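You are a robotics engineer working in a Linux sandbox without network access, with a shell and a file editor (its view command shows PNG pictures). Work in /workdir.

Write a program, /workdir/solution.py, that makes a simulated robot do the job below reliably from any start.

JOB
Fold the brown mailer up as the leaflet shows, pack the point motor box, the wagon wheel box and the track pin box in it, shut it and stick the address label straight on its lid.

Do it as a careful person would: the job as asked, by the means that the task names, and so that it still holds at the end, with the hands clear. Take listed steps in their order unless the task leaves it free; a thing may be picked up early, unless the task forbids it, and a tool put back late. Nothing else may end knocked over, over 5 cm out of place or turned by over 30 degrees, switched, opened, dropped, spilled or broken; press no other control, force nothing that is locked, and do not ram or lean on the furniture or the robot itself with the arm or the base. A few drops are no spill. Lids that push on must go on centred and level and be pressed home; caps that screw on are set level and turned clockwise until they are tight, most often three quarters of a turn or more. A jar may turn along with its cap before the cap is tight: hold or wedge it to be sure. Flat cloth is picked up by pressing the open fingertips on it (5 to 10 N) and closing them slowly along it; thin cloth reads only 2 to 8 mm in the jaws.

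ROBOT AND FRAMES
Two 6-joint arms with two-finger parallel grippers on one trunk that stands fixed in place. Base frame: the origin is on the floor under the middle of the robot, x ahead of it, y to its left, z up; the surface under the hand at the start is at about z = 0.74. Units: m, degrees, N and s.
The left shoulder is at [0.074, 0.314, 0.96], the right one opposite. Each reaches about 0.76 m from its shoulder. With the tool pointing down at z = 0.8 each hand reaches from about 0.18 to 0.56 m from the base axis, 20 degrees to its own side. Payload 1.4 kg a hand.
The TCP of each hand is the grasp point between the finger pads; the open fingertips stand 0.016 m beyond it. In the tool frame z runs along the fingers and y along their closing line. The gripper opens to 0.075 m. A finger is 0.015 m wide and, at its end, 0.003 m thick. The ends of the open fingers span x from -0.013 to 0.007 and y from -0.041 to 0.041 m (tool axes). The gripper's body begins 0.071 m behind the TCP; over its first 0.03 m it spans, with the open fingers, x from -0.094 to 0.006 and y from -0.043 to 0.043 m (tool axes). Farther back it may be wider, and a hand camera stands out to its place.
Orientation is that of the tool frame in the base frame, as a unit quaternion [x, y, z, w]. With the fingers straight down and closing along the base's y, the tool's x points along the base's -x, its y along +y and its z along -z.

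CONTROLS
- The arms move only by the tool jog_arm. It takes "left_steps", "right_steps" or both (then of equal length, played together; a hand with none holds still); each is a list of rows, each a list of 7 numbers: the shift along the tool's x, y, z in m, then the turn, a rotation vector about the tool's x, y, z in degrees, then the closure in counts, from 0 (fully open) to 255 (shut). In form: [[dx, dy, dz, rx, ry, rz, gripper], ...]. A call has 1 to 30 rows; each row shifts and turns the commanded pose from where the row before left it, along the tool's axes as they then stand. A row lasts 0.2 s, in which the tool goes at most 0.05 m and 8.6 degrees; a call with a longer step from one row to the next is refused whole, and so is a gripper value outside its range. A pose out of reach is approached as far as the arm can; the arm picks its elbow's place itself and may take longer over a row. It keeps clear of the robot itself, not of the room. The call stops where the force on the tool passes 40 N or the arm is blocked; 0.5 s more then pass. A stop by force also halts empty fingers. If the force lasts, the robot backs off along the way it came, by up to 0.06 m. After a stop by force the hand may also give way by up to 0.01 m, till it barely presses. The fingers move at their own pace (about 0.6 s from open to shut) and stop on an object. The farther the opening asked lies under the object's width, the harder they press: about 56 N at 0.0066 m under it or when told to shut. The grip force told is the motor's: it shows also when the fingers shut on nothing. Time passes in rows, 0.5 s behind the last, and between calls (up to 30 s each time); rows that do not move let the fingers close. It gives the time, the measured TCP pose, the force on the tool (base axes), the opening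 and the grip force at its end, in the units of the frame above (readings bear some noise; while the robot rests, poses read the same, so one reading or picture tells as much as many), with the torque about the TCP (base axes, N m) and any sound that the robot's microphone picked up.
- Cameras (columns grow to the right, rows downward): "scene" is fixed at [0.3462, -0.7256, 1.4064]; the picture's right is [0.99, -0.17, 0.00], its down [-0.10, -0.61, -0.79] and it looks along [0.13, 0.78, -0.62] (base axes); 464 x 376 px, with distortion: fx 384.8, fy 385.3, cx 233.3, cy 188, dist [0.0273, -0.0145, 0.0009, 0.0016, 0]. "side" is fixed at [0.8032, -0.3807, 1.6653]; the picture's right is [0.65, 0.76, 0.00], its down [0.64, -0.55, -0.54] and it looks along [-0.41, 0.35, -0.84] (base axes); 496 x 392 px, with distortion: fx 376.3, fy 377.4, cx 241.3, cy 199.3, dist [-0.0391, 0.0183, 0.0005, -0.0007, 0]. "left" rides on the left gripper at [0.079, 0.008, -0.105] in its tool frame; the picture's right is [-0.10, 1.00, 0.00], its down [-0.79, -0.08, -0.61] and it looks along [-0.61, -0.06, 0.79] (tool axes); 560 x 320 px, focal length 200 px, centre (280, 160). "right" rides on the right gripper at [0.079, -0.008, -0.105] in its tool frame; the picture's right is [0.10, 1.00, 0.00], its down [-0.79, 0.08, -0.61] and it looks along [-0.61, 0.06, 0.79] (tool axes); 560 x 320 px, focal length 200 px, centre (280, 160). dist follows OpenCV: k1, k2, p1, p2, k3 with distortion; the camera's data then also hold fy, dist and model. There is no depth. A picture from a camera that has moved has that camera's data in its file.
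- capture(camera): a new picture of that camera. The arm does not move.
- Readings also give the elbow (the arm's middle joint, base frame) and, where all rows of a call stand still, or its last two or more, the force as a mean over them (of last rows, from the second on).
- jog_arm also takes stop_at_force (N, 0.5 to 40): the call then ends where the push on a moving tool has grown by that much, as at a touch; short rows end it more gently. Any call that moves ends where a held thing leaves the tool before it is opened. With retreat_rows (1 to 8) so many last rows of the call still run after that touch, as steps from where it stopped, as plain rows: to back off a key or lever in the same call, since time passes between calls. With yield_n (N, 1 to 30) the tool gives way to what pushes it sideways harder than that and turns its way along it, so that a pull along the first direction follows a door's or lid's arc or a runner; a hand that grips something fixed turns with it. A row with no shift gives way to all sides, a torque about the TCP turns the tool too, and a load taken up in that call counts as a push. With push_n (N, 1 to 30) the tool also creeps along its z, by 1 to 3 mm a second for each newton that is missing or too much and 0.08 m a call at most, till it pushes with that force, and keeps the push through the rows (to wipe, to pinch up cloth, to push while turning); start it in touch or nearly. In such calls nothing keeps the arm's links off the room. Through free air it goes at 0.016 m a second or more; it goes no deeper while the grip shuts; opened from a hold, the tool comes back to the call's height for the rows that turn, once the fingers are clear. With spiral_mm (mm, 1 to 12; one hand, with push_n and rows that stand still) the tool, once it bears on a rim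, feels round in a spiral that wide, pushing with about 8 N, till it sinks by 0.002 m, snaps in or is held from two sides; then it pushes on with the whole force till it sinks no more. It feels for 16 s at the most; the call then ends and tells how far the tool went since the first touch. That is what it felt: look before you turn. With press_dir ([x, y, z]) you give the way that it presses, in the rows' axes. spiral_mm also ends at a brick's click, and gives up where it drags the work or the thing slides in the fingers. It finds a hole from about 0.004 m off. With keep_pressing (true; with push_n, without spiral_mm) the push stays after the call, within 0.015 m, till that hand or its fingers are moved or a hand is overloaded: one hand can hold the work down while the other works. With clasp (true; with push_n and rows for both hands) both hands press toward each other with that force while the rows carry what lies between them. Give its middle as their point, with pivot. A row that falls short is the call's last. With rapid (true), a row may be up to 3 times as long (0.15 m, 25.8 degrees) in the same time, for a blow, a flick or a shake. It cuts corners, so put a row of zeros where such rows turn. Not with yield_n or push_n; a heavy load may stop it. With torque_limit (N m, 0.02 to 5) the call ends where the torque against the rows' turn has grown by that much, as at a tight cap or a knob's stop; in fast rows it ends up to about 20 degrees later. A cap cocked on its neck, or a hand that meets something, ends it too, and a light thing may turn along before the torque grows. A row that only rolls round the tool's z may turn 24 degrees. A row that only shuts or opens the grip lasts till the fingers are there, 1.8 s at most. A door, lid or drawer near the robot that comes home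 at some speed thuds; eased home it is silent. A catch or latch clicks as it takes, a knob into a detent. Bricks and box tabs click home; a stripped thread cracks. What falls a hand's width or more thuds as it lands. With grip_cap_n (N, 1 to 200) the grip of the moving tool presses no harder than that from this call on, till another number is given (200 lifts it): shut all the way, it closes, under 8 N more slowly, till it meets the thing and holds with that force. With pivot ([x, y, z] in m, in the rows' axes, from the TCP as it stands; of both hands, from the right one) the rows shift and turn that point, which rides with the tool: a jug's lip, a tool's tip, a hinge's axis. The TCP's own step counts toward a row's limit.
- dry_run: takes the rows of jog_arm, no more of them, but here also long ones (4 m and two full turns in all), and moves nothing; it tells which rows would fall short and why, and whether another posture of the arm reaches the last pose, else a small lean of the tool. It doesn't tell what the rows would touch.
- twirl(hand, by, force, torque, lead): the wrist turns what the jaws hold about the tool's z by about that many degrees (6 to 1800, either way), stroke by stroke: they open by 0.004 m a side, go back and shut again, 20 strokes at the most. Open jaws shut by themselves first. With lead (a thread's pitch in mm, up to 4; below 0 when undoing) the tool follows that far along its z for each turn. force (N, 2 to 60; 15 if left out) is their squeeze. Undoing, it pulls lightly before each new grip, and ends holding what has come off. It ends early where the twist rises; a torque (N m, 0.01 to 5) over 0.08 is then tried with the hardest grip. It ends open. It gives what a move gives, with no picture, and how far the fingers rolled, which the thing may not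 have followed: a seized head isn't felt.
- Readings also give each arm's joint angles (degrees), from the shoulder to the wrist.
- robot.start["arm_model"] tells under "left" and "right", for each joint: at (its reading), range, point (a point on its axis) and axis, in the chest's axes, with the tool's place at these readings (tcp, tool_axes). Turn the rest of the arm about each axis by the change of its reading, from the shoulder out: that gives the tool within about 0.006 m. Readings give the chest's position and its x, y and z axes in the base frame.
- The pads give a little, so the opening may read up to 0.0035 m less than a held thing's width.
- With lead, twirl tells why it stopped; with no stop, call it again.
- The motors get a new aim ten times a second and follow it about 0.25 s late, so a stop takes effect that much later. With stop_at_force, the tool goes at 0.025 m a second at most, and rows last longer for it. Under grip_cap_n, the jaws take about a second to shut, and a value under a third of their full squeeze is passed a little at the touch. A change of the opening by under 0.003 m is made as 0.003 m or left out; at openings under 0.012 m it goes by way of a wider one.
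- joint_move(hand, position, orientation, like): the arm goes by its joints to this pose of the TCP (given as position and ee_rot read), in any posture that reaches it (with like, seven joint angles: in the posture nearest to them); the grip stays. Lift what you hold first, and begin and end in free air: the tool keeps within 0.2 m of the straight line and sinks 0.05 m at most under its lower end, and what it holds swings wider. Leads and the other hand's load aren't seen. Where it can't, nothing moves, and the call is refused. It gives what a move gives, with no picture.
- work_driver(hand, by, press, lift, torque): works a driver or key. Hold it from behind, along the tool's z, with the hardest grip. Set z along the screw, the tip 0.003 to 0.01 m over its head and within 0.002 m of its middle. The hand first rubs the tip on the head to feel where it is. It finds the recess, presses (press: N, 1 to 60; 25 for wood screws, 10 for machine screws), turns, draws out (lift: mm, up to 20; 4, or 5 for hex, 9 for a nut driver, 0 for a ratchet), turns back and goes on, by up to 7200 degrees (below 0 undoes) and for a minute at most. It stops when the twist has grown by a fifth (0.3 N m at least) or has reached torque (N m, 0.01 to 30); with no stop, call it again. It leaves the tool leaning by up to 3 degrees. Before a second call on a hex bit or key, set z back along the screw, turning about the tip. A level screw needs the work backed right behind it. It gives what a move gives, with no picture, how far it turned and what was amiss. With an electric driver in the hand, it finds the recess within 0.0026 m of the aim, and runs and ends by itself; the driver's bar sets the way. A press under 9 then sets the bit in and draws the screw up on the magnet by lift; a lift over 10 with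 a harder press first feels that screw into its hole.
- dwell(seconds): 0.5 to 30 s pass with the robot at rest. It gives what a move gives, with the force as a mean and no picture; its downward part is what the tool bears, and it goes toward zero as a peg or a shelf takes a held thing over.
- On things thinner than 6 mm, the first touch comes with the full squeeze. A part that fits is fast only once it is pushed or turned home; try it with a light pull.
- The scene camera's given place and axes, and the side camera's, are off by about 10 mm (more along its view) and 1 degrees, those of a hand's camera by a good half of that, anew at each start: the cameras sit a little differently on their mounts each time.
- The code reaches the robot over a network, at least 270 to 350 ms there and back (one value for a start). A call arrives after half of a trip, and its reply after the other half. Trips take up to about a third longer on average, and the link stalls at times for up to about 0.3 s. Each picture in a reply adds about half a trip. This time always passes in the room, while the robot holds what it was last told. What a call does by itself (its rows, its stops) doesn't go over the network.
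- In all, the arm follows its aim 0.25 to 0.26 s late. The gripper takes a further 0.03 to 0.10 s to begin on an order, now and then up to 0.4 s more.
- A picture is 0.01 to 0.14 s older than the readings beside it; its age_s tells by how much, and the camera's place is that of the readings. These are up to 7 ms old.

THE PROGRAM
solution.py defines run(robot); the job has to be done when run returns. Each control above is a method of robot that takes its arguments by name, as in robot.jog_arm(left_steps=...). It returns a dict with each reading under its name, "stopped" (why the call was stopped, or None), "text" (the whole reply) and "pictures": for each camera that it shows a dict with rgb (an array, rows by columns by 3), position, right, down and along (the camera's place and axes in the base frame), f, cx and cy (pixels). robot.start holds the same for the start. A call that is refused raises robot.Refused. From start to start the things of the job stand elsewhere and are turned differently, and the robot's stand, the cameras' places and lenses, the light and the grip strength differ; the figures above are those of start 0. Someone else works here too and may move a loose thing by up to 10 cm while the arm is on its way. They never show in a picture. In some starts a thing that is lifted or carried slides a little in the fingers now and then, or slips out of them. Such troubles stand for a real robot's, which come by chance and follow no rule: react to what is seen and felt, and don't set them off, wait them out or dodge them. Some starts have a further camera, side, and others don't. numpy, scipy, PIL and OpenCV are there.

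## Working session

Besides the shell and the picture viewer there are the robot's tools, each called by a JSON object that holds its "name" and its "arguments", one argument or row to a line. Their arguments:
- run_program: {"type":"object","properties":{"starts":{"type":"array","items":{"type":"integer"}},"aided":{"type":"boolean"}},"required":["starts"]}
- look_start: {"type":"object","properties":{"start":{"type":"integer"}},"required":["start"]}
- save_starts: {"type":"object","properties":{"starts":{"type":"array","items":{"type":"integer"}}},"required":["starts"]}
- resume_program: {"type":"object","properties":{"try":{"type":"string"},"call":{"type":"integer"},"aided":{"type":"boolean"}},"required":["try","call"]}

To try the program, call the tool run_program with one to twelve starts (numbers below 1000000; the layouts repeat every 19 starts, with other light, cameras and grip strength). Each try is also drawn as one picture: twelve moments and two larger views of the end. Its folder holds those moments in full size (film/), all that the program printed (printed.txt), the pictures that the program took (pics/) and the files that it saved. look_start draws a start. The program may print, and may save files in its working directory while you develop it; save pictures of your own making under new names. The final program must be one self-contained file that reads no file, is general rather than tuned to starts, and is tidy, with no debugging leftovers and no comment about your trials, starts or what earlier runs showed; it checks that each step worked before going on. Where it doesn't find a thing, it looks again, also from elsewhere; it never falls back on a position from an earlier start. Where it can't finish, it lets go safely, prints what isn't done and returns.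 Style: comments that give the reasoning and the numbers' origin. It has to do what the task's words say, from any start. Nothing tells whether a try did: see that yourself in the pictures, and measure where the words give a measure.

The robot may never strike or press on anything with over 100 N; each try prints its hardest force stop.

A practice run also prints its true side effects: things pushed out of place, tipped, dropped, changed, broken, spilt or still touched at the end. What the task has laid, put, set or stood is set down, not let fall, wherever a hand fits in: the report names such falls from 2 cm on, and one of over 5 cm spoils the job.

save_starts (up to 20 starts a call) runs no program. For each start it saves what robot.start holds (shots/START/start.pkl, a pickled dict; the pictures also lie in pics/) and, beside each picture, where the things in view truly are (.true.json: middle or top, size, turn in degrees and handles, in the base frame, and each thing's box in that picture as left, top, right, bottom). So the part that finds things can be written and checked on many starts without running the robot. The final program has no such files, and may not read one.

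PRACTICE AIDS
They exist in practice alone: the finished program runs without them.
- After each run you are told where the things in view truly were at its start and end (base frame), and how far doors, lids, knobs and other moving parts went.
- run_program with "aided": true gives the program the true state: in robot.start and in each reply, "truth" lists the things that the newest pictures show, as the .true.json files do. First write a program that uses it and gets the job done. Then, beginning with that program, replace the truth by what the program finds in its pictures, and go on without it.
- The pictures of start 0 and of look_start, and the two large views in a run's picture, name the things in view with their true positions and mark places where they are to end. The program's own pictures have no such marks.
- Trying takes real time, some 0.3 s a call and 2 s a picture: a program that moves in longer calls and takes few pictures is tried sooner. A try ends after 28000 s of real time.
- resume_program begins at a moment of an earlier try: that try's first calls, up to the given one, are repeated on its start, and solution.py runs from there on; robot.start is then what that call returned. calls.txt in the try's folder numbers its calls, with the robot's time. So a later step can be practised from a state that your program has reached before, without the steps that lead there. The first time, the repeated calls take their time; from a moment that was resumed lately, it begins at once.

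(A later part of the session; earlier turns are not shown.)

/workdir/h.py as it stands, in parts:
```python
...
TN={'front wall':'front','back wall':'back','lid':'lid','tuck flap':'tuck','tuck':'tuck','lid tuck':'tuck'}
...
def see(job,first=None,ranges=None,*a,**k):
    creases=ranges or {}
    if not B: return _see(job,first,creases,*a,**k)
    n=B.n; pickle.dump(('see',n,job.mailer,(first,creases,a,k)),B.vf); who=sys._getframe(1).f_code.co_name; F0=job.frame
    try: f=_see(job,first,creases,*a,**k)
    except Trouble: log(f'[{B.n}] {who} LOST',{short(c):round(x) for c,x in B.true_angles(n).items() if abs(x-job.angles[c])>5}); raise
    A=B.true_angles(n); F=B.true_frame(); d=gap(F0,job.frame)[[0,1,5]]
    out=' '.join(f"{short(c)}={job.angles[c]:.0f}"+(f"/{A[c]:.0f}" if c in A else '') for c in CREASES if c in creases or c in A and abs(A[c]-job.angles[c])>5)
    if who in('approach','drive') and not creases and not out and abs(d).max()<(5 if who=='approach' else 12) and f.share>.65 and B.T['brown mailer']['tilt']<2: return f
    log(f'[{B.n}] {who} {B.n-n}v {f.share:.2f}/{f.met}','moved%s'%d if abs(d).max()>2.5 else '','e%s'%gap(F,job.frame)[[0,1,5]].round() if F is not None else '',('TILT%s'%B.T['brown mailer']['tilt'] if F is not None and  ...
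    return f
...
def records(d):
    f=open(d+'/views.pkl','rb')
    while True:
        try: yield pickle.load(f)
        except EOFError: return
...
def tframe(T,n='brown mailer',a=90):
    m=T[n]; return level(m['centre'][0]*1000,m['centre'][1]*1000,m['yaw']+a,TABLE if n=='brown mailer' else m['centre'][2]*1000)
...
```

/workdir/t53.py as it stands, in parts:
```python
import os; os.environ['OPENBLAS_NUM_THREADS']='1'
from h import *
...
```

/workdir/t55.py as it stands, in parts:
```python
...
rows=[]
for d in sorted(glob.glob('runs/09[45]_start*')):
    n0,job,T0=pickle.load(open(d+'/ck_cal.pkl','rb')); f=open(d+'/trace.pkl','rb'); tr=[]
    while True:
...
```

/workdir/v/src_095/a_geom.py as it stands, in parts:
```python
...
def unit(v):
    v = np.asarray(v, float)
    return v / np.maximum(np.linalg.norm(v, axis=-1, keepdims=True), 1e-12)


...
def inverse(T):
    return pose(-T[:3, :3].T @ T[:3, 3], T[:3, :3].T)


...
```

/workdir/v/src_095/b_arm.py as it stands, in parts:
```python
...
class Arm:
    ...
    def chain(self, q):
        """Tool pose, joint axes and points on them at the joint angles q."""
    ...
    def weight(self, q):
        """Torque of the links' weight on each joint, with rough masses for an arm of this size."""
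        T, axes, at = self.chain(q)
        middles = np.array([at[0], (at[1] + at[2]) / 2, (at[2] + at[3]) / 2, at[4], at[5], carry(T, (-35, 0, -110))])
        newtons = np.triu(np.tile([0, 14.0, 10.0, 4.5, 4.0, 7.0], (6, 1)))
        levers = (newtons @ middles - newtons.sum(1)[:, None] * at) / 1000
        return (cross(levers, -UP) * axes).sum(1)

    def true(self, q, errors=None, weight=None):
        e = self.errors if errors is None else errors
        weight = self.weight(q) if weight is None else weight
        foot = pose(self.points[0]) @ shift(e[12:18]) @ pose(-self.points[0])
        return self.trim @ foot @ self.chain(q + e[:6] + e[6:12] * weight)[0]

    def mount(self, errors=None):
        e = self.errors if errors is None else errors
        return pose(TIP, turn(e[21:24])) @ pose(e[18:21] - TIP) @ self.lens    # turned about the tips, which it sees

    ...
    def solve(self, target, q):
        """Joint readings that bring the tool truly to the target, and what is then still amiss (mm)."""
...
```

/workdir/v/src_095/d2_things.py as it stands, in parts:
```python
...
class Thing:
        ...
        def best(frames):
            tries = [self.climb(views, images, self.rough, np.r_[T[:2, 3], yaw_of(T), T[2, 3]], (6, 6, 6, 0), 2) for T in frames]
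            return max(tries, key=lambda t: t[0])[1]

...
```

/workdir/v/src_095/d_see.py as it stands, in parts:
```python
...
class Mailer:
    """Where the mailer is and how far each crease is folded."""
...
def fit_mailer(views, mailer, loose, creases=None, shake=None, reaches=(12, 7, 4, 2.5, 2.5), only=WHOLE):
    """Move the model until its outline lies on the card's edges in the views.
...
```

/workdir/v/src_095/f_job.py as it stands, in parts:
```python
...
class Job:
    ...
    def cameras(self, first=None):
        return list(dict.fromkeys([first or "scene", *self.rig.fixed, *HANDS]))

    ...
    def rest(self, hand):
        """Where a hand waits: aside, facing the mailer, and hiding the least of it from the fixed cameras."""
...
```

View /workdir/v/a.png

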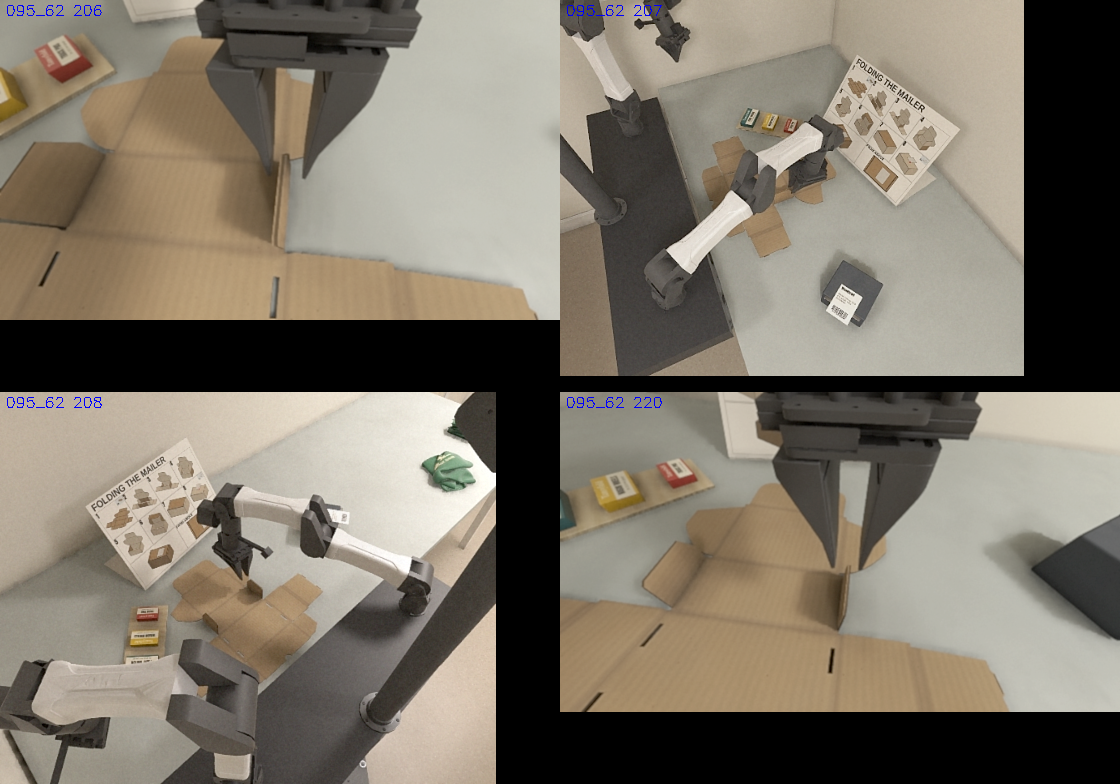

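```bash
cd /workdir; sed -n 110,344p src/d_see.py
```

```text
        return index, X, uv, normal, 0
    stride = normal * np.clip(200 / view.depth(X), 1, 3)[:, None]      # close to the lens, look at least `reach` mm far
    line = uv[:, None] + stride[:, None] * np.arange(-reach, reach + 0.01, 0.5)[:, None]

    def colour(offset, spread=(0.0,)):
        at = line + (normal * np.reshape(offset, (-1, 1)))[:, None]
        return sum(view.sample(at + s * along[:, None], view.even) for s in spread) / len(spread)

    def tint(c):
        return np.log(c[..., 0] / c[..., 2])

    flutes = (-2.8, -0.9, 0.9, 2.8)     # mm along the edge, to even out one flute
    inside, outside = colour(-band / 2 - 3), colour(band / 2 + 3)
    face, near, far = (colour(offset, flutes) for offset in (-band / 2 - 1, band / 2 - 1, band / 2 + 1))
    cut = np.sort([colour(0 * band, [s])[..., 1] for s in flutes], axis=0)[:2].mean(0)     # the hollows are dark
    # Card is about 0.46 redder than the table by this measure, whatever the light's cast.
    is_card, on_card = tint(inside) > 0.22, tint(outside) > 0.22
    dark = np.log(np.minimum(face[..., 1], far[..., 1]) / cut) / 0.14 * (band[:, None] > 0) * (is_card | on_card)
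    step = abs(np.log(near[..., 1] / far[..., 1])) / 0.12 * on_card
    redder = (near - far) @ np.float32([1, 0, -1]) / (0.025 * (near + far)[..., 1]) * (tint(inside) - tint(outside) > 0.15)
    border = np.where(beyond[:, None] > 1e4, redder, step * (beyond[:, None] > 6)) * is_card
    score = np.where(dark.max(1, keepdims=True) > 2.5, dark, np.maximum(dark, border))
    at, strength = peaks(score * view.shows(line - 3 * normal[:, None]) * view.shows(line + 3 * normal[:, None]))
    offset = 0.5 * at - reach
    ok = (strength > 1) & (abs(offset) < reach - 0.3)
    view.dbg = (np.where(band > 0, 0, np.where(beyond > 1e4, 1, 2)), offset, ok, uv, stride)
    return index[ok], X[ok], (uv + stride * offset[:, None])[ok], (stride / (stride ** 2).sum(1)[:, None])[ok], len(ok)


def fit_mailer(views, mailer, loose, creases=None, shake=None, reaches=(12, 7, 4, 2.5, 2.5), only=WHOLE):
    """Move the model until its outline lies on the card's edges in the views.

    loose: spreads of the frame's six freedoms; creases: spread of each angle that may change;
    shake: how far each camera may be off (mm, degrees). Returns the model with its support noted.
    """
    creases = creases or {}
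    columns = [CREASES.index(c) for c in creases]
    shakes = [shake or ((2.0, 0.6) if view.hand else (1.0, 0.1)) for view in views]
    spread = np.r_[loose, list(creases.values()), np.repeat(shakes, 3)] + 1e-6
    x, first, told = np.zeros(len(spread)), 6 + len(columns), [v.pose for v in views]

    def place():
        frame = pose(mailer.frame[:3, 3] + x[:3], turn(x[3:6]) @ mailer.frame[:3, :3])
        for i, (view, T) in enumerate(zip(views, told)):
            d = x[first + 6 * i:first + 6 * i + 6]
            view.pose = pose(T[:3, 3] + d[:3], turn(d[3:]) @ T[:3, :3])
        return Mailer(frame, {**mailer.angles, **{c: mailer.angles[c] + a for c, a in zip(creases, x[6:])}})

    for reach in reaches:
        model = place()
        found = [card_edges(v, model, reach, only) for v in views]
        panels = model.panels
        local = [np.einsum("nij,nj->ni", np.linalg.inv(panels)[RIM_PANEL[f[0]]], np.c_[f[1], np.ones(len(f[1]))]) for f in found]
        for _ in range(3):
            model = place()
            panels = model.panels
            rows, misses = [], []
            for i, (view, (index, _, seen, normal, _)) in enumerate(zip(views, found)):
                X = np.einsum("nij,nj->ni", panels[RIM_PANEL[index]], local[i])[:, :3]
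                uv = view.pixels(X)
                pull = np.stack([((view.pixels(X + e) - uv) * normal).sum(1) for e in np.eye(3)], -1)
                J = np.zeros((len(X), len(x)))
                J[:, :3], J[:, 3:6] = pull, np.radians(np.cross(X - model.frame[:3, 3], pull))
                for j, k in enumerate(columns):
                    _, point, axis, _ = PANELS[CREASES[k]]
                    lever = np.cross(X - carry(panels[k], point), pull) @ (panels[k][:3, :3] @ axis)
                    J[:, 6 + j] = np.radians(lever) * MOVED_BY[RIM_PANEL[index], k]
                J[:, first + 6 * i:first + 6 * i + 6] = -np.c_[pull, np.radians(np.cross(X - view.pose[:3, 3], pull))]
                rows.append(J)
                misses.append(((seen - uv) * normal).sum(1))
            J, miss = np.vstack(rows), np.concatenate(misses)
            width = reach / 4       # neighbouring points err alike, hence the generous 2.5 below
            weight = 1 / (1 + (miss / width) ** 2) / (2.5 * width) ** 2
            H = J.T @ (J * weight[:, None]) + np.diag(spread ** -2)
            x += np.linalg.solve(H, J.T @ (weight * miss) - x / spread ** 2)
    model = place()
    model.cameras = [v.pose for v in views]
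    for view, T in zip(views, told):
        view.pose = T
    model.information = H
    model.doubt = dict(zip(("x", "y", "z", "roll", "pitch", "yaw", *creases), np.sqrt(np.diag(np.linalg.inv(H)))))
    model.met = int((abs(miss) < 1).sum())
    expected = sum(f[4] for f in found)
    model.share, model.score = model.met / max(expected, 1), model.met - 0.35 * expected
    return model


def alike(crease, angle):
    """The two creases along a side wall's top are too close to tell apart, so they count as bent alike."""
    return dict.fromkeys((crease, crease.replace("top", "inner")), angle)


def moved_by(creases):
    return MOVED_BY[:, [CREASES.index(c) for c in creases]].any(1)


def blinded(view, mailer, panels):
    """The view with these panels' outline counted as hidden, so that no other panel can claim it."""
    view = copy(view)
    view.hidden = view.hidden.copy()
    _, _, uv, _, along, _, beyond = mailer.outline_in(view, panels)
    cv2.polylines(view.hidden, np.round(np.stack([uv - 2.5 * along, uv + 2.5 * along], 1)[beyond > 6]).astype(np.int32), False, 1, 2)
    return view


def support(views, mailer, panels):
    """Edges found where these panels have them, less a part of those expected."""
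    total = 0.0
    for view in views:
        _, X, seen, normal, expected = card_edges(view, mailer, 3, panels)
        total += (1 / (1 + (((seen - view.pixels(X)) * normal).sum(1) / 1.2) ** 2)).sum() - 0.3 * expected
    return total


def measure(views, mailer, ranges):
    """Fit the mailer's place, and the angles of the creases whose ranges are given, parents first.

    A fit that only slides downhill takes a wall's foot for its top, so each range is tried from end
    to end, once the rest of the mailer has shown exactly how the cameras stand.
    """
    views, names = [copy(view) for view in views], list(ranges)
    loose = {c: 1.5 for c in CREASES if mailer.panel(c)[2, 2] < 0.999 and c not in ranges}
    fit = fit_mailer(views, mailer, (6, 6, 0, 0, 0, 3), loose, only=~moved_by(names))
    fit.leads = {}
    if not ranges:
        return fit
    for view, found in zip(views, fit.cameras):
        view.pose = found
    leads = {}
    for i, name in enumerate(names):
        panels = moved_by([name]) & ~moved_by(names[i + 1:])
        angles = np.arange(ranges[name][0], ranges[name][1] + 0.1, 1 if panels.sum() > 3 or np.ptp(ranges[name]) < 30 else 2)
        rest = [blinded(view, fit, ~moved_by(names[i:])) for view in views]
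        scores = np.array([support(rest, fit.folded(alike(name, a)), panels) for a in angles])
        scores += 4 * np.exp(-((angles - mailer.angles[name]) / 8) ** 2)       # where little is seen, the expected angle wins
        best = angles[scores.argmax()]
        leads[name] = scores.max() - max([0, *scores[abs(angles - best) > 7]])
        fit = fit.folded(alike(name, best))
    fit = fit_mailer(views, fit, (1, 1, 0, 0, 0, 0.5), {**loose, **dict.fromkeys(names, 3)}, (0.7, 0.2), (4, 2.5, 2.5))
    fit.leads = leads
    return fit


# ---------------------------------------------------------------- calibration

def finger_edges(opening):
    """Points on the fingers' outline, its direction there, and the way out in the picture."""
    rows = []
    for s in (-1, 1):
        lines = [(0, 1, 8, 1), (1, 2, 12, 1)] + ([(3, 4, 8, -1)] if opening > 55 else [])
        for a, b, count, way in lines:
            for t in np.linspace(0.1, 0.85, count):
                point = FINGER[a] + (FINGER[b] - FINGER[a]) * t + (0, opening / 2, 0)
                rows.append((*point * (1, s, 1), *unit(FINGER[b] - FINGER[a]) * (1, s, 1), way * s, 0))
        rows += [(*(FINGER[0] * (1, 0.6, 1) + (0, opening / 2, 0)) * (1, s, 1), 0, 1, 0, 0, -1)] * 2
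    return np.split(np.array(rows), (3, 6), axis=1)


def finger_offset(arm, views):
    """How far the camera sits off its told place on the hand, from where it sees the dark fingers."""
    lines = []
    for view in views:
        X, along, way = finger_edges(view.opening)
        normal = unit(view.pixels(X + along, arm.lens) - view.pixels(X, arm.lens)) @ [[0, -1], [1, 0]]
        lines.append((view, X, normal * np.sign((normal * way).sum(1))[:, None]))

    def contrast(view, uv, normal):
        return view.sample(uv + 0.75 * normal)[..., 0] - view.sample(uv - 0.75 * normal)[..., 0]

    grid = np.stack(np.meshgrid(*[np.arange(-16.5, 17, 1.5)] * 3), -1).reshape(-1, 3)
    score = sum(np.tanh(contrast(v, v.pixels(X - grid[:, None], arm.lens), n) / 20).sum(1) for v, X, n in lines[:3])
    offset = grid[score.argmax()]
    for reach in (3, 2, 1.5):
        steps, rows, misses = np.arange(-reach, reach + 0.01, 0.25), [], []
        for view, X, normal in lines:
            uv, J = slopes(lambda d: view.pixels(X - d, arm.lens), offset)
            at, strength = peaks(contrast(view, uv[:, None] + normal[:, None] * steps[:, None], normal[:, None]))
            rows.append(np.einsum("ni,nij->nj", normal, J)[strength > 15])
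            misses.append((0.25 * at - reach)[strength > 15])
        J, miss = np.vstack(rows), np.concatenate(misses)
        weight = 1 / (1 + (3 * miss / reach) ** 2)
        offset = offset + np.linalg.solve(J.T @ (J * weight[:, None]) + 0.01 * np.eye(3), J.T @ (weight * miss))
    return offset


def sight(view, mailer):
    """The camera's pose in the flat blank's frame and its covariance, or None where the fit is poor."""
    told = view.pose
    for x, y in ((0, 0), (5, 0), (-5, 0), (0, 5), (0, -5)):     # the camera may point 6 degrees off
        view.pose = told @ shift((0, 0, 0, x, y, 0))
        fit = fit_mailer([view], mailer, np.zeros(6), shake=(20, 4), reaches=(22, 14, 14, 8, 4, 2.5, 2.5))
        view.pose = told
        if fit.met > 60 and fit.share > 0.62:
            return view, inverse(mailer.frame) @ fit.cameras[0], np.linalg.inv(fit.information[6:, 6:])
    return None


def calibrate(rig, sights, frame):
    """Fit the blank's place and the errors of arms and fixed cameras to all sightings of the blank."""
    fingers = {h: finger_offset(a, [s[0] for s in sights if s[0].hand == h]) for h, a in rig.arms.items()}
    spread = np.r_[ERROR_SPREAD, ERROR_SPREAD, 50, 50, 10]
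    expected = np.zeros(len(spread))
    for i, hand in enumerate(HANDS):
        expected[24 * i + 18:24 * i + 21], spread[24 * i + 18:24 * i + 21] = fingers[hand], 0.3
    mine = [s for s in sights if s[0].hand]
    weights = [rig.arms[s[0].hand].weight(s[0].q) for s in mine]
    play = np.diag(np.r_[0.8, 0.8, 0.5, 0.15, 0.15, 0.15] ** 2)     # backlash and the readings' rounding
    scales = [np.linalg.inv(np.linalg.cholesky(s[2] + play)) for s in mine]
    working = [arm.reach(tool((360, 100 * arm.side, TABLE), (10, -10 * arm.side)))[0] for arm in rig.arms.values()]

    def misses(x):
        out = []
        for (view, seen, _), weight, scale in zip(mine, weights, scales):
            arm, e = rig.arms[view.hand], x[24 * HANDS.index(view.hand):][:24]
            out.append(scale @ gap(arm.true(view.q, e, weight) @ view.rest @ arm.mount(e), frame @ level(*x[48:], 0) @ seen))
        for arm, q, e in zip(rig.arms.values(), working, (x[:24], x[24:48])):     # the fingertips lie only some mm from their reading
            out.append(gap(arm.chain(q)[0] @ pose(TIP), arm.true(q, e) @ pose(TIP)) * (0.3, 0.3, 0.2, 0, 0, 0))
        return np.array(out)

    x = expected.copy()
    for round_ in range(4):
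        miss, J = slopes(misses, x)
        trust = np.repeat(1 / (1 + (miss ** 2).sum(1) / 20) if round_ else np.ones(len(miss)), 6)
        J = J.reshape(-1, len(x))
        x -= np.linalg.solve(J.T @ (J * trust[:, None]) + np.diag(spread ** -2),
                             J.T @ (trust * miss.ravel()) + (x - expected) / spread ** 2)
    for i, hand in enumerate(HANDS):
        rig.arms[hand].errors = x[24 * i:24 * i + 24]
    frame = frame @ level(*x[48:], 0)
    for view, seen, _ in sights:
        if not view.hand:
            d = inverse(view.told) @ frame @ seen
            rig.fixed[view.name] = np.r_[d[:3, 3], turn_of(d)]
    rig.dbg = np.sqrt((miss ** 2).mean(1))
    return frame
```

```bash
cd /workdir; cat > t56.py <<'E'
from h import *
import sys
d='runs/'+sys.argv[1].replace('_','_start'); hand=sys.argv[2]; ns=[int(x) for x in sys.argv[3:]]
n0,job,T0=pickle.load(open(d+'/ck_cal.pkl','rb')); arm=job.arms[hand]; print('dbg',job.rig.dbg,arm.errors)
for r in records(d):
    if r[0]=='view' and r[1]>max(ns): break
    if r[0]=='view' and r[2].name==hand and (r[1] in ns or r[1]<n0):
        v,T=r[2],r[3]; F=tframe(T); A={TN[n]:t['now'] for n,t in T.items() if 'now' in t and n in TN}; M=Mailer(F,A); best=None
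        for e in (0,-5,5,-10,10):
            err=arm.errors.copy(); err[3]+=e; arm.trim=np.eye(4); v.pose=arm.true(v.q,err)@v.rest@arm.mount()
            f=fit_mailer([v],M,np.zeros(6),shake=(20,4),reaches=(22,14,14,8,4,2.5,2.5))
            if best is None or f.score>best.score: best=f
            if f.share>.7: break
        tool_true=best.cameras[0]@inverse(v.rest@arm.mount()); a0=copy(arm); a0.errors=arm.errors*np.r_[np.zeros(12),np.ones(12)]
        a0.low=lambda:np.full(6,-180.);a0.high=lambda:np.full(6,180.)
        q,_=a0.solve(tool_true,v.q)
        print(r[1],v.q,round(best.share,2),'model miss',gap(arm.true(v.q),tool_true).round(),'joint err',q-v.q,'w',arm.weight(v.q)[3].round(2))
E
python3 t56.py 095_62 right 206 220 225; python3 t56.py 095_61 right 192
```

```text
dbg [0.8 0.7 0.3 0.4 0.7 0.6 1.4 0.4 0.8 0.5 0.5 0.8 1.7 0.5 0.9 1.4] [-0.5  1.2 -1.   6.  -0.8  1.4  0.  -0.   0.1  0.5 -0.   0.1 18.2  3.2 -5.5 -0.3 -0.5 -0.2  2.4  4.7  0.6 -0.  -0.4 -0.3]
6 [-42.5  -0.2 107.   74.2  70.4 -92.4] 0.94 model miss [ 3. -4.  0.  0. -0.  0.] joint err [-0.8  2.  -1.5  6.2 -0.8  0.9] w 0.15
21 [39.9 16.9 97.9 44.4 88.1 19.9] 0.98 model miss [ 1. -2.  1. -0. -0.  0.] joint err [-0.9  0.7 -0.5  6.5 -0.9  0.6] w 0.71
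23 [34.6 29.6 93.5 56.7 89.9 34.3] 0.95 model miss [ 4. -2.  0. -0. -0.  0.] joint err [-1.   1.2 -1.2  6.4 -0.6  0.6] w 0.13
25 [ -2.9  26.1 119.5  31.3  42.1  -1.6] 0.98 model miss [ 3. -2.  2. -0.  0.  0.] joint err [-0.8  1.3 -2.1  7.7 -0.5  0.8] w 0.2
27 [ 41.1  20.9 111.5  18.8 101.6  67.9] 0.97 model miss [ 3. -2. -1.  0.  0.  1.] joint err [-1.2  1.  -0.5  6.1 -1.4  0.2] w 0.95
29 [ 44.4  18.7 113.   27.   90.2 -35.3] 0.99 model miss [ 4. -8. -0.  0.  0.  0.] joint err [-2.2  0.5 -0.   6.4 -1.6 -0.4] w 0.73
31 [ 33.   15.5 129.4  -7.5  88.5  -6.8] 0.94 model miss [ 4. -4. -0.  0. -0.  1.] joint err [-1.7  1.2 -0.7  6.5 -2.   0.1] w 1.22
206 [24.8 69.1 37.  74.1 82.9 20.8] 0.82 model miss [-21. -15. -19.  -2.   5.  -0.] joint err [-1.1 -0.2  7.2  4.7 -0.5  1. ] w 0.11
220 [31.8 32.9 88.2 54.4 94.5 28.8] 0.85 model miss [-23.  -5.   1.   0. -13.  -0.] joint err [  4.  -13.8  19.7 -10.2   6.8   5.7] w 0.25
225 [24.  65.9 47.4 76.7 81.3 19.5] 0.48 model miss [-12. -11.   5.   2.  -0.  -1.] joint err [-1.8 -6.4 11.9 -0.4 -2.1  0.6] w -0.17
dbg [0.6 0.3 0.4 0.5 0.5 0.3 0.4 1.1 0.4 0.4 0.6 0.6 0.3 0.5 0.9 0.9 0.8 0.3 1.1 1.1] [ -0.4   0.8  -0.4   3.4  -1.8   3.9   0.    0.    0.    0.4   0.4  -0.1  11.   -4.2  -4.3  -0.4  -1.1  -0.2 -13.    1.5   8.5  -0.2  -0.3  -0.1]
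6 [-18.8  -1.6 108.3  71.1  70.8 -83.1] 0.82 model miss [ 2. -1.  1. -0. -0.  0.] joint err [-0.5  1.4 -0.9  3.7 -1.7  3.4] w 0.23
25 [37.3 26.9 83.4 48.7 87.1 17.6] 0.97 model miss [-0. -0.  0. -0. -0.  0.] joint err [-0.3  1.  -0.2  3.8 -1.8  3.4] w 0.71
27 [32.7 39.6 77.  63.3 89.5 32.4] 0.89 model miss [ 2. -0.  0. -0. -0.  1.] joint err [-0.4  1.4 -1.   3.8 -1.7  3.3] w 0.13
29 [ -0.4  33.  107.8  33.3  42.3   2.4] 0.88 model miss [ 2. -1.  0. -0.  0.  0.] joint err [-0.4  1.7 -1.5  4.7 -1.6  3.3] w 0.27
31 [ 38.3   7.2 136.2  -6.2 108.   40.7] 0.92 model miss [ 1.  0. -0.  0.  0.  0.] joint err [-0.7  1.1 -0.3  3.7 -2.4  3.3] w 1.23
33 [ 38.3  29.6  98.4  21.9 100.5  65.3] 0.96 model miss [ 2. -2. -0.  0. -0.  0.] joint err [-0.8  1.  -0.1  3.4 -2.2  3.1] w 0.98
35 [ 41.2  27.2 100.6  31.   88.9 -38.3] 0.84 model miss [ 2. -4. -0.  0. -0.  0.] joint err [-1.   0.7  0.4  3.3 -2.2  3. ] w 0.73
37 [ 60.   29.2  94.9  49.9 109.4 -60.5] 0.96 model miss [-1. -3. -2.  0. -0.  0.] joint err [-0.4  0.1  1.6  2.2 -1.9  3.4] w 0.32
39 [ 30.9  24.1 116.7  -3.6  87.1  -7.8] 0.97 model miss [ 2. -1.  0. -0.  0.  0.] joint err [-0.7  1.2 -0.6  4.2 -2.2  3.4] w 1.23
192 [27.3 71.3 29.1 80.3 86.8 18.4] 0.86 model miss [-13.  -7. -13.  -2.   3.   0.] joint err [-0.3 -0.1  5.7  1.9 -1.5  3.9] w 0.1
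```

```bash
cd /workdir; cat > t57.py <<'E'
import os; os.environ['OPENBLAS_NUM_THREADS']='1'
from h import *
import glob
rows=[]
for d in sorted(glob.glob('runs/09[45]_start*')):
    n0,job,T0=pickle.load(open(d+'/ck_cal.pkl','rb')); f=open(d+'/trace.pkl','rb'); tr=[]
    while True:
        try: tr.append(pickle.load(f))
        except EOFError: break
    for a,b in zip(tr,tr[1:]):
        if a[1].startswith('travel') and b[1].startswith('approach') and a[0]>n0:
            h=a[2][0]; arm=job.arms[h]; x=a[3][h]
            if x['q'][2]>62: continue
            arm.trim=x['trim']; T=arm.true(x['q']); arm.trim=b[3][h]['trim']; miss=gap(T,arm.true(x['q']))
            arm.trim=np.eye(4); P=arm.true(x['q']); ch,_,at=arm.chain(x['q']); way=unit(at[4]-at[1]); s=arm.errors[12:15]@way
            r=np.linalg.norm(at[3]-at[1]); qq=x['q'].copy(); qq[2]=14; R=np.linalg.norm(np.subtract(*arm.chain(qq)[2][[3,1]]))
            rows.append((R-r-s,d[-2:],h[0],a[0],b[1].split()[1][:12],x['q'][2:4].round(),round(s),'miss',miss.round(),'lag',gap(x['before'],x['read']).round()[:3] if False else gap(b[3][h]['before'] if False else x['read'],x['read']).round()[:0]))
for r in sorted(rows,key=lambda r:r[0])[:60]: print(round(r[0],1),*r[1:-2])
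print(len(rows),R)
pickle.dump(rows,open('v/rows.pkl','wb'))
E
python3 t57.py
```

```text
-7.2 62 r 205 stroke:219 [37. 74.] 18 miss [-0. -1. -0. -0.  0. -0.]
-4.6 44 l 1000 hold:222 [29. 61.] 9 miss [-2.  1. -6.  1.  1. -0.]
-3.1 61 r 191 stroke:219 [29. 80.] 8 miss [-0. -3. -1. -0.  0. -0.]
-2.9 60 r 206 stroke:219 [29. 82.] 7 miss [ 0. -0.  0. -0. -0.  0.]
-1.6 62 r 244 stroke:219 [43. 76.] 18 miss [-0.  0.  0.  0.  0.  0.]
-0.9 60 r 223 stroke:219 [32. 83.] 7 miss [-2. -0. -1.  0.  0.  0.]
0.0 57 r 812 smooth_label [33. 73.] 8 miss [-0. -0. -2. -0.  0. -0.]
1.9 49 r 746 tuck_in:151 [18. 72.] -2 miss [-0.  0.  1.  0.  0.  0.]
1.9 57 r 175 stroke:219 [37. 82.] 9 miss [ 0.  0. -1.  0. -0. -0.]
1.9 61 r 209 stroke:219 [36. 81.] 7 miss [-0.  0. -1. -0.  0. -0.]
2.1 51 r 193 stroke:219 [37. 82.] 9 miss [ 0. -0.  0.  0. -0. -0.]
2.4 49 l 905 hold:222 [32. 63.] 4 miss [1. 0. 1. 0. 0. 0.]
4.0 62 r 224 stroke:219 [47. 77.] 18 miss [ 0.  0. -0.  0. -0. -0.]
4.0 51 r 210 stroke:219 [39. 83.] 8 miss [ 0. -0. -0.  0. -0. -0.]
5.4 60 r 814 tuck_in:151 [40. 59.] 8 miss [ 0.  0. -0.  0.  0. -0.]
5.5 74 l 361 hold:223 [42. 54.] 10 miss [ 0.  1. -0.  0. -0. -0.]
5.6 51 l 736 take_box:44 [45. 77.] 13 miss [0. 0. 0. 0. 0. 0.]
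5.7 74 l 390 hold:223 [42. 54.] 10 miss [ 1.  1. -1.  0. -0.  0.]
6.4 57 r 191 stroke:219 [41. 83.] 9 miss [ 0. -0. -0. -0. -0. -0.]
7.2 52 r 723 tuck_in:151 [18. 74.] -7 miss [ 1.  0.  1.  0.  0. -0.]
7.7 46 r 254 stroke:219 [33. 82.] -1 miss [ 1.  0.  1.  0. -0. -0.]
7.9 65 r 236 stroke:219 [34. 80.] 0 miss [ 0.  0.  0.  0. -0. -0.]
8.3 61 r 726 fold_wings:3 [43. 80.] 9 miss [-0. -0. -1.  0. -0.  0.]
9.9 74 l 797 fold_wings:3 [43. 79.] 7 miss [ 0.  0.  1. -0. -0.  0.]
10.8 62 r 357 stroke:219 [52. 78.] 18 miss [-1.  0. -0. -0.  0.  0.]
11.0 44 r 912 tuck_in:151 [35. 63.] -2 miss [ 0.  0. -1.  0. -0. -0.]
11.1 74 r 842 tuck_in:151 [24. 70.] -9 miss [ 0.  0. -1. -0. -0. -0.]
11.2 57 r 674 fold_wings:3 [45. 80.] 8 miss [-0. -0. -2. -0.  0.  0.]
11.5 44 r 871 fold_wings:3 [36. 83.] -2 miss [ 0.  0. -1.  0. -0. -0.]
11.7 56 l 936 hold:222 [35. 57.] -3 miss [ 1.  1.  2.  0. -0.  0.]
11.7 62 r 377 stroke:219 [53. 77.] 18 miss [-4.  0. -1.  0.  1.  0.]
11.8 60 r 239 stroke:219 [45. 77.] 7 miss [ 0. -0.  0.  0. -0. -0.]
12.0 46 r 268 stroke:219 [38. 83.] -1 miss [ 0. -0.  0.  0. -0. -0.]
12.3 49 r 723 crease_tuck: [37. 69.] -2 miss [ 0. -0. -2. -0. -0. -0.]
12.5 72 r 735 tuck_in:151 [32. 66.] -6 miss [ 1.  0. -1.  0. -0. -0.]
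12.7 61 r 768 tuck_in:151 [47. 53.] 9 miss [ 0.  0.  1.  0.  0. -0.]
12.7 61 r 227 stroke:219 [46. 75.] 7 miss [-0.  0.  0.  0. -0.  0.]
12.7 49 r 428 stroke:219 [37. 82.] -2 miss [ 0.  0. -0. -0. -0. -0.]
13.1 58 l 898 hold:223 [46. 59.] 8 miss [-0.  0. -0.  0. -0. -0.]
13.2 65 r 250 stroke:219 [40. 80.] 0 miss [ 0. -0. -0.  0. -0. -0.]
14.0 60 r 791 crease_tuck: [46. 62.] 7 miss [-0.  0.  0.  0.  0. -0.]
14.3 56 r 793 tuck_in:151 [37. 61.] -3 miss [ 0.  0.  2.  0.  0. -0.]
14.4 73 l 778 fold_wings:3 [45. 77.] 5 miss [ 1. -0.  0. -0. -0.  0.]
14.5 44 r 891 crease_tuck: [38. 68.] -3 miss [ 0.  0.  1.  0.  0. -0.]
14.5 74 r 819 crease_tuck: [29. 74.] -10 miss [ 0.  0.  0.  0.  0. -0.]
14.6 56 l 747 fold_wings:3 [37. 82.] -4 miss [-0. -0. -1.  0.  0.  0.]
15.0 44 l 864 fold_wings:3 [49. 72.] 10 miss [ 1.  0.  0. -0. -0.  0.]
15.0 50 l 604 take_box:44 [50. 59.] 11 miss [0. 0. 0. 0. 0. 0.]
15.0 67 r 753 tuck_in:151 [31. 67.] -9 miss [ 0. -0. -1. -0. -0. -0.]
15.1 73 l 906 hold:223 [45. 58.] 4 miss [0. 0. 0. 0. 0. 0.]
15.2 72 r 717 crease_tuck: [36. 70.] -6 miss [ 0.  0. -1. -0.  0. -0.]
15.4 64 l 708 fold_wings:3 [35. 84.] -6 miss [ 1.  0. -1. -0. -0.  0.]
17.5 52 r 701 crease_tuck: [38. 70.] -6 miss [ 1.  0. -2.  0. -0. -0.]
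17.6 50 l 669 take_box:44 [52. 29.] 11 miss [0. 0. 0. 0. 0. 0.]
17.6 51 r 836 tuck_in:151 [51. 50.] 9 miss [ 0. -0. -1. -0.  0. -0.]
18.0 74 l 763 fold_wings:3 [50. 73.] 7 miss [ 0.  1.  1. -0. -0.  0.]
18.3 73 r 800 crease_tuck: [40. 67.] -5 miss [ 0.  0.  0.  0.  0. -0.]
18.7 50 r 170 stroke:219 [39. 82.] -7 miss [ 1.  0.  1.  0. -0. -0.]
18.8 59 r 811 tuck_in:151 [30. 70.] -14 miss [-0.  0. -1. -0. -0.  0.]
18.8 61 r 746 crease_tuck: [50. 59.] 7 miss [-0.  0.  0.  0. -0. -0.]
233 516.2565648925171
```

```bash
cd /workdir; for d in runs/09[45]_start*; do echo -n "${d: -2}: "; sed -n '/CHECK ears/,/CHECK back/p' $d/log.txt | grep "check.*back=" | sed 's/.*\(TILT[0-9]*\).*back=/\1 /; s/.*back=//' | tr '\n' ' '; echo; done | paste - - -; ./lg 095_65 back left 70 | cut -c1-170
```

```text
44: 26/26 38/38 	46: 24/25 35/36 38/39 	47: TILT21 2/22 TILT23 1/24 26/26 37/37 39/39 
48: 24/24 37/37 39/39 	49: 26/26 39/39 	50: 24/24 37/38 38/39 
51: 26/26 38/38 	52: 26/26 39/38 	53: 26/26 39/39 
54: 24/24 37/37 39/39 	55: 24/24 37/38 39/39 	56: 24/26 38/39 38/40 
57: 25/25 RBear=94/88 39/39 	58: TILT22 0/22 23/24 35/35 39/39 	59: 25/25 38/38 40/40 
60: 20/20 35/35 38/38 	61: 24/25 36/36 39/39 	62: TILT14 -0/14 TILT25 -1/25 26/22 TILT23 0/23 TILT21 -0/21 TILT24 -0/24 
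64: 24/24 35/34 39/39 	65: 23/23 36/35 40/39 	67: 24/24 37/37 40/40 
72: 25/25 38/39 	73: 24/24 37/37 39/39 	74: 24/24 37/37 39/40 
CHECK back 332 650s cpu26 [458 -3] 0
[350] nip 2v 0.91/378 moved[2.6 -1.4 -0.2] e[-2 -3 -1] front=11/12
 touch right 5.4 [0 -3 22]
[377] check 2v 0.92/375 e[-1 -4 0] front=48/49
 !! folding the front panel: the left hand finds no free way to [268 472 966]
[386] check 3v 0.92/936 e[-0 -4 0] front=49 LFear=-0/0 RFear=-1/0
 touch right 5.7 [-1 -1 20]
[405] fold 1v 0.80/127 e[-2 -2 -0] front=150/142 LFear=-0/-10 RFear=-1/-10
[415] check 4v 0.88/724 e[-0 -3 -1] front=86/87 LFear=-0/-19 RFear=-18/-19
 touch right 5.9 [1 -1 20]
[426] approach 1v 0.80/138 e[0 -2 -1] LFear=-0/-19
[437] fold 1v 0.81/127 e[0 -3 -1] LFear=-0/-29 RFear=-18/-29
[447] check 4v 0.88/712 e[-0 -3 -1] front=93/94 LFear=-2/-37 RFear=-36/-37
CHECK front 447 872s cpu46 [465 0] -1
[448] take_front 1v 0.95/196 e[-0 -4 -1] LFear=-2/-37
[451] approach 1v 0.86/115 e[-0 -2 -1] LFear=-2/-37
[464] check 1v 0.90/282 e[-1 -2 -0] LFear=-2/-37
[477] approach 4v 0.83/814 e[-1 -1 0] LFear=-1/-37
 !! turning the left front ear in: the left hand has shut to 0 mm, not on what it should hold
[489] check 3v 0.86/916 e[-1 -2 -0] front=81 LFear=-28
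[497] approach 1v 0.94/137 moved[4.1 1.4 -0.2] e[2 -2 -0] LFear=-32/-31
[510] check 3v 0.90/726 e[-0 -3 -1] front=80/82 LFear=88/90
[519] approach 1v 0.93/143 e[1 -1 -0] RFear=-37/-37
[531] check 2v 0.86/495 e[0 -2 -0] front=79/80 RFear=92/90
CHECK twisted 531 1038s cpu58 [371 -4] -1
[533] approach 1v 0.76/128 e[-1 -3 0] back=36/36
[545] hold_back_up 2v 0.61/297 e[-1 -2 0] back=90/90
[561] lift_side 4v 0.58/488 moved[4 1.3 2.7] e[-4 -2 -0] TILT5 Louter=41 Ltop=6/7
[566] approach 4v 0.54/530 e[-2 -4 1] TILT4 
[598] check 3v 0.62/527 moved[5.2 2.2 -5.1] e[-3 -6 -0] TILT3 Louter=46 Ltop=56/34 Linner=56/71
[603] approach 4v 0.53/578 e[-2 -6 -0] TILT3 Louter=46/52 Ltop=56/34 Linner=56/71
 STOP 609 stopped in row 4 (left hand): the force on the tool passed its limit at 41 N (the readings are from after the 
 !! rolling the left side wall in: the move was stopped: stopped in row 4 (left hand): the force on the tool passed its limit at 41 N (the r
 bias 9 left [-3 2 -9 1 1 -0] [1 0 -1]
[615] check 3v 0.62/576 moved[-3.3 -0.9 -0.6] e[0 -3 -1] Louter=34
[620] approach 4v 0.54/505 e[-2 -3 -0] Louter=34/41 Ltop=56/4
 STOP 625 stopped in row 4 (left hand): the force on the tool passed its limit at 46 N (the readings are from after the 
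 !! rolling the left side wall in: the move was stopped: stopped in row 4 (left hand): the force on the tool passed its limit at 46 N (the r
[632] check 3v 0.61/509 e[-2 -4 0] Louter=48
[637] approach 4v 0.55/520 e[-2 -3 0] Ltop=56/6 Linner=56/75
 STOP 641 stopped in row 4 (left hand): the force on the tool passed its limit at 48 N (the readings are from after the 
 !! rolling the left side wall in: the move was stopped: stopped in row 4 (left hand): the force on the tool passed its limit at 48 N (the r
[651] check 4v 0.73/1033 moved[-16.6 -19.9 -1.3] e[-13 0 -0] TILT40 front=79/84 back=46 Louter=48 Ltop=56/4
[652] take_front 1v 0.78/335 e[-15 0 -0] TILT40 front=79/84 Ltop=56/4
[654] approach 1v 0.77/163 e[-15 0 -0] TILT40 front=79/84 back=46/40
[663] approach 2v 0.75/355 e[1 -2 -1] front=79/84 Ltop=56/4 Linner=56/76
[675] check 1v 0.87/226 e[1 -2 -0] Linner=56/76
[676] take_front 1v 0.87/227 e[1 -2 -0] Linner=56/76
[680] approach 2v 0.70/391 e[-1 -3 -0] back=46/39 Linner=56/78
[688] approach 1v 0.73/120 e[-1 -2 0] back=39/39 Louter=48/43 Linner=56/77
[703] hold_back_up 4v 0.58/489 moved[-0.1 2.5 -0.1] e[-1 1 -1] back=91/90 Louter=48/43 Linner=56/77
[706] hold_back_up 2v 0.60/327 moved[-1.4 5 0.9] e[-1 5 0] back=90/89 Louter=48/43 Linner=56/77
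[711] approach 4v 0.56/516 moved[1.1 -5 -1.3] e[-2 -2 -0] Louter=48/27 Ltop=56/7 Linner=56/76
 STOP 745 stopped in row 1 (left hand): the force on the tool passed its limit at 41 N (the readings are from after the 
[756] check 4v 0.52/390 moved[2.4 -3.5 -1 ] e[-1 -4 -0] Louter=92/20 Linner=56/84
[761] approach 4v 0.48/424 e[-1 -2 -0]
[803] check 4v 0.55/518 moved[8.8 -1.7 -3.7] e[-2 -3 -0] Louter=92 Linner=56/84
CHECK left 803 1766s cpu102 [377 -13] -5
```

```bash
cd /workdir; cat src/h_sides.py
```

```text
# ---------------------------------------------------------------- the double side walls

def side_angles(hand, outer, roll):
    """A side wall with its outer leaf at `outer`, and its two upper creases bent by `roll` in all."""
    return {hand + " outer": outer, hand + " top": roll / 2, hand + " inner": roll / 2}


def on_leaf(hand, angles, x, r, z=0.0):
    """A point of a side wall's inner leaf, r from its crease and z over its underside, in the mailer's frame."""
    return carry(unfold(angles)[hand + " inner"], (x, SIDE[hand] * (HALF_Y + WALL + STRIP + r), z))


def scoop_key(hand, point, depth=0.0):
    """The hand, 30 mm open and leaning outward, with its outer pad so deep under a point of the mailer's frame."""
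    k = SIDE[hand]
    return fork(point, -32 * k, 0, 0, TIP + (0, 15 * k, -depth))


def lift_side(job, hand, x=-15):
    """Scoop the inner leaf up, pinch it and stand the whole wall up once, so that a finger will get behind it.

    The other hand heels the mailer over meanwhile, which lifts the leaf's edge some 35 mm off the table.
    """
    rig, k, holder = job.rig, SIDE[hand], job.arms[other_hand(hand)]
    edge, upright = on_leaf(hand, job.angles, x, INNER), holder.true(holder.aim_q)
    heel = np.interp(edge[2], (0, 35), (6.5, 0))

    def beside(out, up=0):
        return job.frame @ scoop_key(hand, (x, edge[1] + k * out, max(edge[2] - 10, 8) + up))

    def scooped(outer, roll, depth):
        return job.frame @ scoop_key(hand, on_leaf(hand, side_angles(hand, outer, roll), x, INNER), depth)

    def held(outer, roll, pitch=24):
        point = on_leaf(hand, side_angles(hand, outer, roll), x, INNER - 20, CARD / 2)
        return job.frame @ fork(point, -k * (90 - outer - roll), pitch)

    job.approach(hand, lambda: beside(12, 8), 30)
    rig.go(holder.name, about(carry(job.frame, (0, -k * HALF_Y, 0)), job.frame[:3, 0], k * heel) @ upright, speed=40, slack=15)
    rig.go(hand, beside(6), beside(-7), *([scooped(5, 16, 12)] if edge[2] < 30 else []), speed=50)
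    rig.go(holder.name, upright, speed=40, slack=15)
    rig.go(hand, scooped(8, 34, 14), held(10, 48, 0), speed=50)
    rig.pinch(hand, 0.8, 6)
    rig.go(hand, held(20, 42, 5), held(40, 30, 12), held(60, 24), held(75, 20), held(90, 16), speed=70, slack=30)
    rig.go(hand, held(75, 18), held(60, 20), held(48, 22), speed=80)
    job.expect(side_angles(hand, 42, 21))
    job.release(hand, 25, 35)
    job.see(hand, {hand + " outer": (0, 60), hand + " top": (0, 30)}, least=2)


# The inner fingertip's way as it rolls a side wall in: the outer leaf's angle, the roll, the hand's
# lean outward, and how far from its crease the inner leaf is pushed.
ROLL = ((27, 14, 48, 30), (45, 20, 50, 26), (65, 22, 50, 26), (85, 25, 50, 30), (90, 30, 50, 45), (90, 35, 48, 58),
        (90, 55, 38, 62), (90, 75, 26, 64), (90, 95, 16, 65), (90, 115, 12, 66), (90, 135, 8, 66), (90, 150, 4, 66),
        (90, 165, 0, 64), (90, 173, 0, 61), (90, 180, 0, 59))


def roll_key(hand, outer, roll, lean, r):
    """Pose and opening; toward the end the outer finger backs the outer leaf, so that the jaws' forces cancel."""
    k = SIDE[hand]
    point = on_leaf(hand, side_angles(hand, outer, roll), -13, r, -1 if roll > 60 else -3)
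    opening = min(OPEN, (95.5 - k * point[1]) / cosd(lean)) if roll > 80 else np.interp(outer, (27, 65), (45, OPEN))
    return fork(point, -k * lean, 25, 0, TIP - (0, k * opening / 2, 0)), opening


def sprung_key(hand, outer):
    """For a wall that has sprung half open: the outer finger lies along the outer leaf, the inner one reaches over the other."""
    k = SIDE[hand]
    point = carry(unfold({hand + " outer": outer})[hand + " outer"], (-13, k * (HALF_Y + 64), -1))
    return fork(point, -k * (90 - outer), 25, 0, TIP + (0, 32 * k, 0)), 64


def roll_side(job, hand):
    rig, outer = job.rig, job.angles[hand + " outer"]

    def key(way, out=0):
        return job.frame @ pose((0, SIDE[hand] * out, 0)) @ way[0], way[1]

    ways = [roll_key(hand, *step) for step in ROLL]
    if job.angles[hand + " top"] > 38:
        ways[:9] = [sprung_key(hand, a) for a in np.linspace(outer - 8, 90, 5)]
        job.approach(hand, lambda: withdrawn(key(ways[0], 6)[0], 25), ways[0][1])
    else:
        job.approach(hand, lambda: key(ways[0], 25)[0], ways[0][1])
    rig.go(hand, *map(key, ways[:-5]), speed=60)
    job.expect(side_angles(hand, 90, 115))
    rig.go(hand, *map(key, ways[-5:-3]), speed=50)
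    rig.go(hand, *map(key, ways[-3:]), speed=20)
    rig.grasp(hand, 7, may_stop=True)
    job.expect(side_angles(hand, 90, 180))
    rig.grasp(hand, 16, may_stop=True)


def wall_key(job, hand, z=40, x=-13, pitch=25, on=TIP):
    """Astride a finished side wall."""
    return job.frame @ fork((x, SIDE[hand] * 89.9, z), 0, pitch, 0, on)


def grip_wall(job, hand):
    job.approach(hand, lambda: wall_key(job, hand, 95), 24)
    job.rig.go(hand, wall_key(job, hand))
    job.rig.settle(hand)
    job.rig.pinch(hand, 5, 13)
    job.busy.add(hand)


def leave_wall(job, hand):
    job.rig.grasp(hand, 20, may_stop=True)
    job.rig.go(hand, wall_key(job, hand, 100), slack=20)
    job.busy.discard(hand)


def move_tray(job, goal):
    grip_wall(job, "left")
    carry_along(job, "left", lambda: wall_key(job, "left"), goal)
    leave_wall(job, "left")


def hold_back_up(job):
    """Hold the back wall upright to within a degree or so: leaning in, it would bar the inner leaves' way."""
    if "left" not in job.busy and on_leaf("left", job.angles, 0, 0)[2] < 12:
        job.hold("left", [(0, 130), (-15, 150)], 10, [ear_key(job, job.angles["back"], 0), ear_key(job, 90, 49)], [{}, {"back": 90}])
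    elif "left" not in job.busy:        # the side wall no longer lies flat
        take_front(job, "left", job.frame, 45, (40,))
    key, angle = stroke(job, 91, (110, 28), (49, 46, 52, 55, 43))
    (job.release if job.arms["left"].opening > 0.8 else job.lift)("left")
    for _ in range(3):
        job.see(ranges={"back": (70, 97)}, least=2, doubt=0.8)
        if abs(job.angles["back"] - 89.7) < 1:
            break
        angle += np.clip(89.7 - job.angles["back"], -8, 8)
        job.rig.go("right", raised(key(angle), -1), speed=30, slack=15)
    if abs(job.angles["back"] - 89.7) > 3:
        raise Trouble("the back wall does not stand upright")


def seat_wall(job, hand, home):
    """Press a side wall down with the palm until `home` says that its tabs are in the floor; that takes 20 to 30 N.

    Only a hard squeeze brings the inner leaf over its slots, and only a light one lets it slide down; so the two take turns.
    """
    rig, arm = job.rig, job.arms[hand]

    def key(z):
        return wall_key(job, hand, z, 22, 40, TIP + (3, 0, 16))

    rig.go(hand, key(16), speed=50)
    rig.settle(hand, 3)
    rig.grasp(hand, 0, grip_cap_n=8)
    rig.go(hand, key(4), speed=30)
    rig.bear(hand, 12)
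    for force, squeeze in ((0, 35), (22, 12), (22, 5), (30, 45), (30, 12), (33, 4), (33, 0)):
        for _ in range(6):
            if not home() and np.linalg.norm(arm.force) < force:
                rig.go(hand, raised(arm.true(arm.aim_q), -1.2), speed=25, slack=15, may_stop=True)
        if squeeze and not home():
            rig.grasp(hand, 0, grip_cap_n=squeeze, may_stop=True)
    job.expect(side_angles(hand, 90, 180))
    rig.go(hand, (key(12), 12), (key(14), 24), may_stop=True, grip_cap_n=200)
    rig.go(hand, (key(25), 30), key(90), may_stop=True)


def fold_side(job, hand, steady):
    """Roll a side wall in over the ears; `steady` has the other hand take its hold."""
    rig, (outer, top, _) = job.rig, side_angles(hand, 0, 0)
    heard, presses, mishaps = rig.clicks, [], []

    def home():
        return rig.clicks >= heard + 2      # each of the two tabs clicks

    def work():
        if job.angles[outer] < 28:
            lift_side(job, hand)
        if job.angles[outer] > 84:
            job.approach(hand, lambda: wall_key(job, hand, 95), 24)
        elif job.angles[outer] >= 28:
            roll_side(job, hand)
        if job.angles[outer] > 84:
            seat_wall(job, hand, home)
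            presses.append(home())

    def act():
        if other_hand(hand) not in job.busy:
            steady()
        try:
            work()
        except Trouble as trouble:      # the other hand's hold is worth keeping
            mishaps.append(trouble)
            if len(mishaps) % 3 == 0:
                raise
            print(f"rolling the {hand} side wall in: {trouble}")
            job.let_go(hand)

    def check():
        """A wall whose tabs have missed their slots springs half open; one that stays through three presses counts as home."""
        held, rolled = "right" in job.busy or hand == "right" or home(), job.angles[top] > 50
        if not held and job.angles["back"] > 50:
            job.expect({"back": 39})
        if rolled and not home():
            job.expect(side_angles(hand, 52, 112))
        job.see(hand, {**({} if held else {"back": (28, 94)}), **({outer: (36, 94)} if rolled else {outer: (0, 70), top: (0, 60)})}, least=2)
        if job.angles[outer] > 84:
            job.expect(side_angles(hand, 90, 180))
        return job.angles[outer] > 84 and (home() or len(presses) > 2)

    job.insist(f"rolling the {hand} side wall in", act, check, 7)


def side_station(job, hand, y):
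    """Close to the robot, where a hand can lean outward, and with room beside the wall for it."""
    k = SIDE[hand]
    hands = [(scoop_key(hand, (-15, 256 * k, 8)), 30), (pose((0, 25 * k, 0)) @ roll_key(hand, *ROLL[0])[0], 45)]
    return job.station((365, y, 0), (14, 40, 5), [{"back": 90}], hands)


def fold_sides(job):
    def hold_back():
        shift_mailer(job, lambda: side_station(job, "left", -10), drag)
        hold_back_up(job)

    def hold_left():
        grip_wall(job, "left")
        if "right" in job.busy:
            job.release("right")
        job.park("right")
        carry_along(job, "left", lambda: wall_key(job, "left"), side_station(job, "right", 10))

    fold_side(job, "left", hold_back)
    B_MARK(job, "left")
    fold_side(job, "right", hold_left)
    if "left" in job.busy:
        leave_wall(job, "left")
    B_MARK(job, "tray")
```

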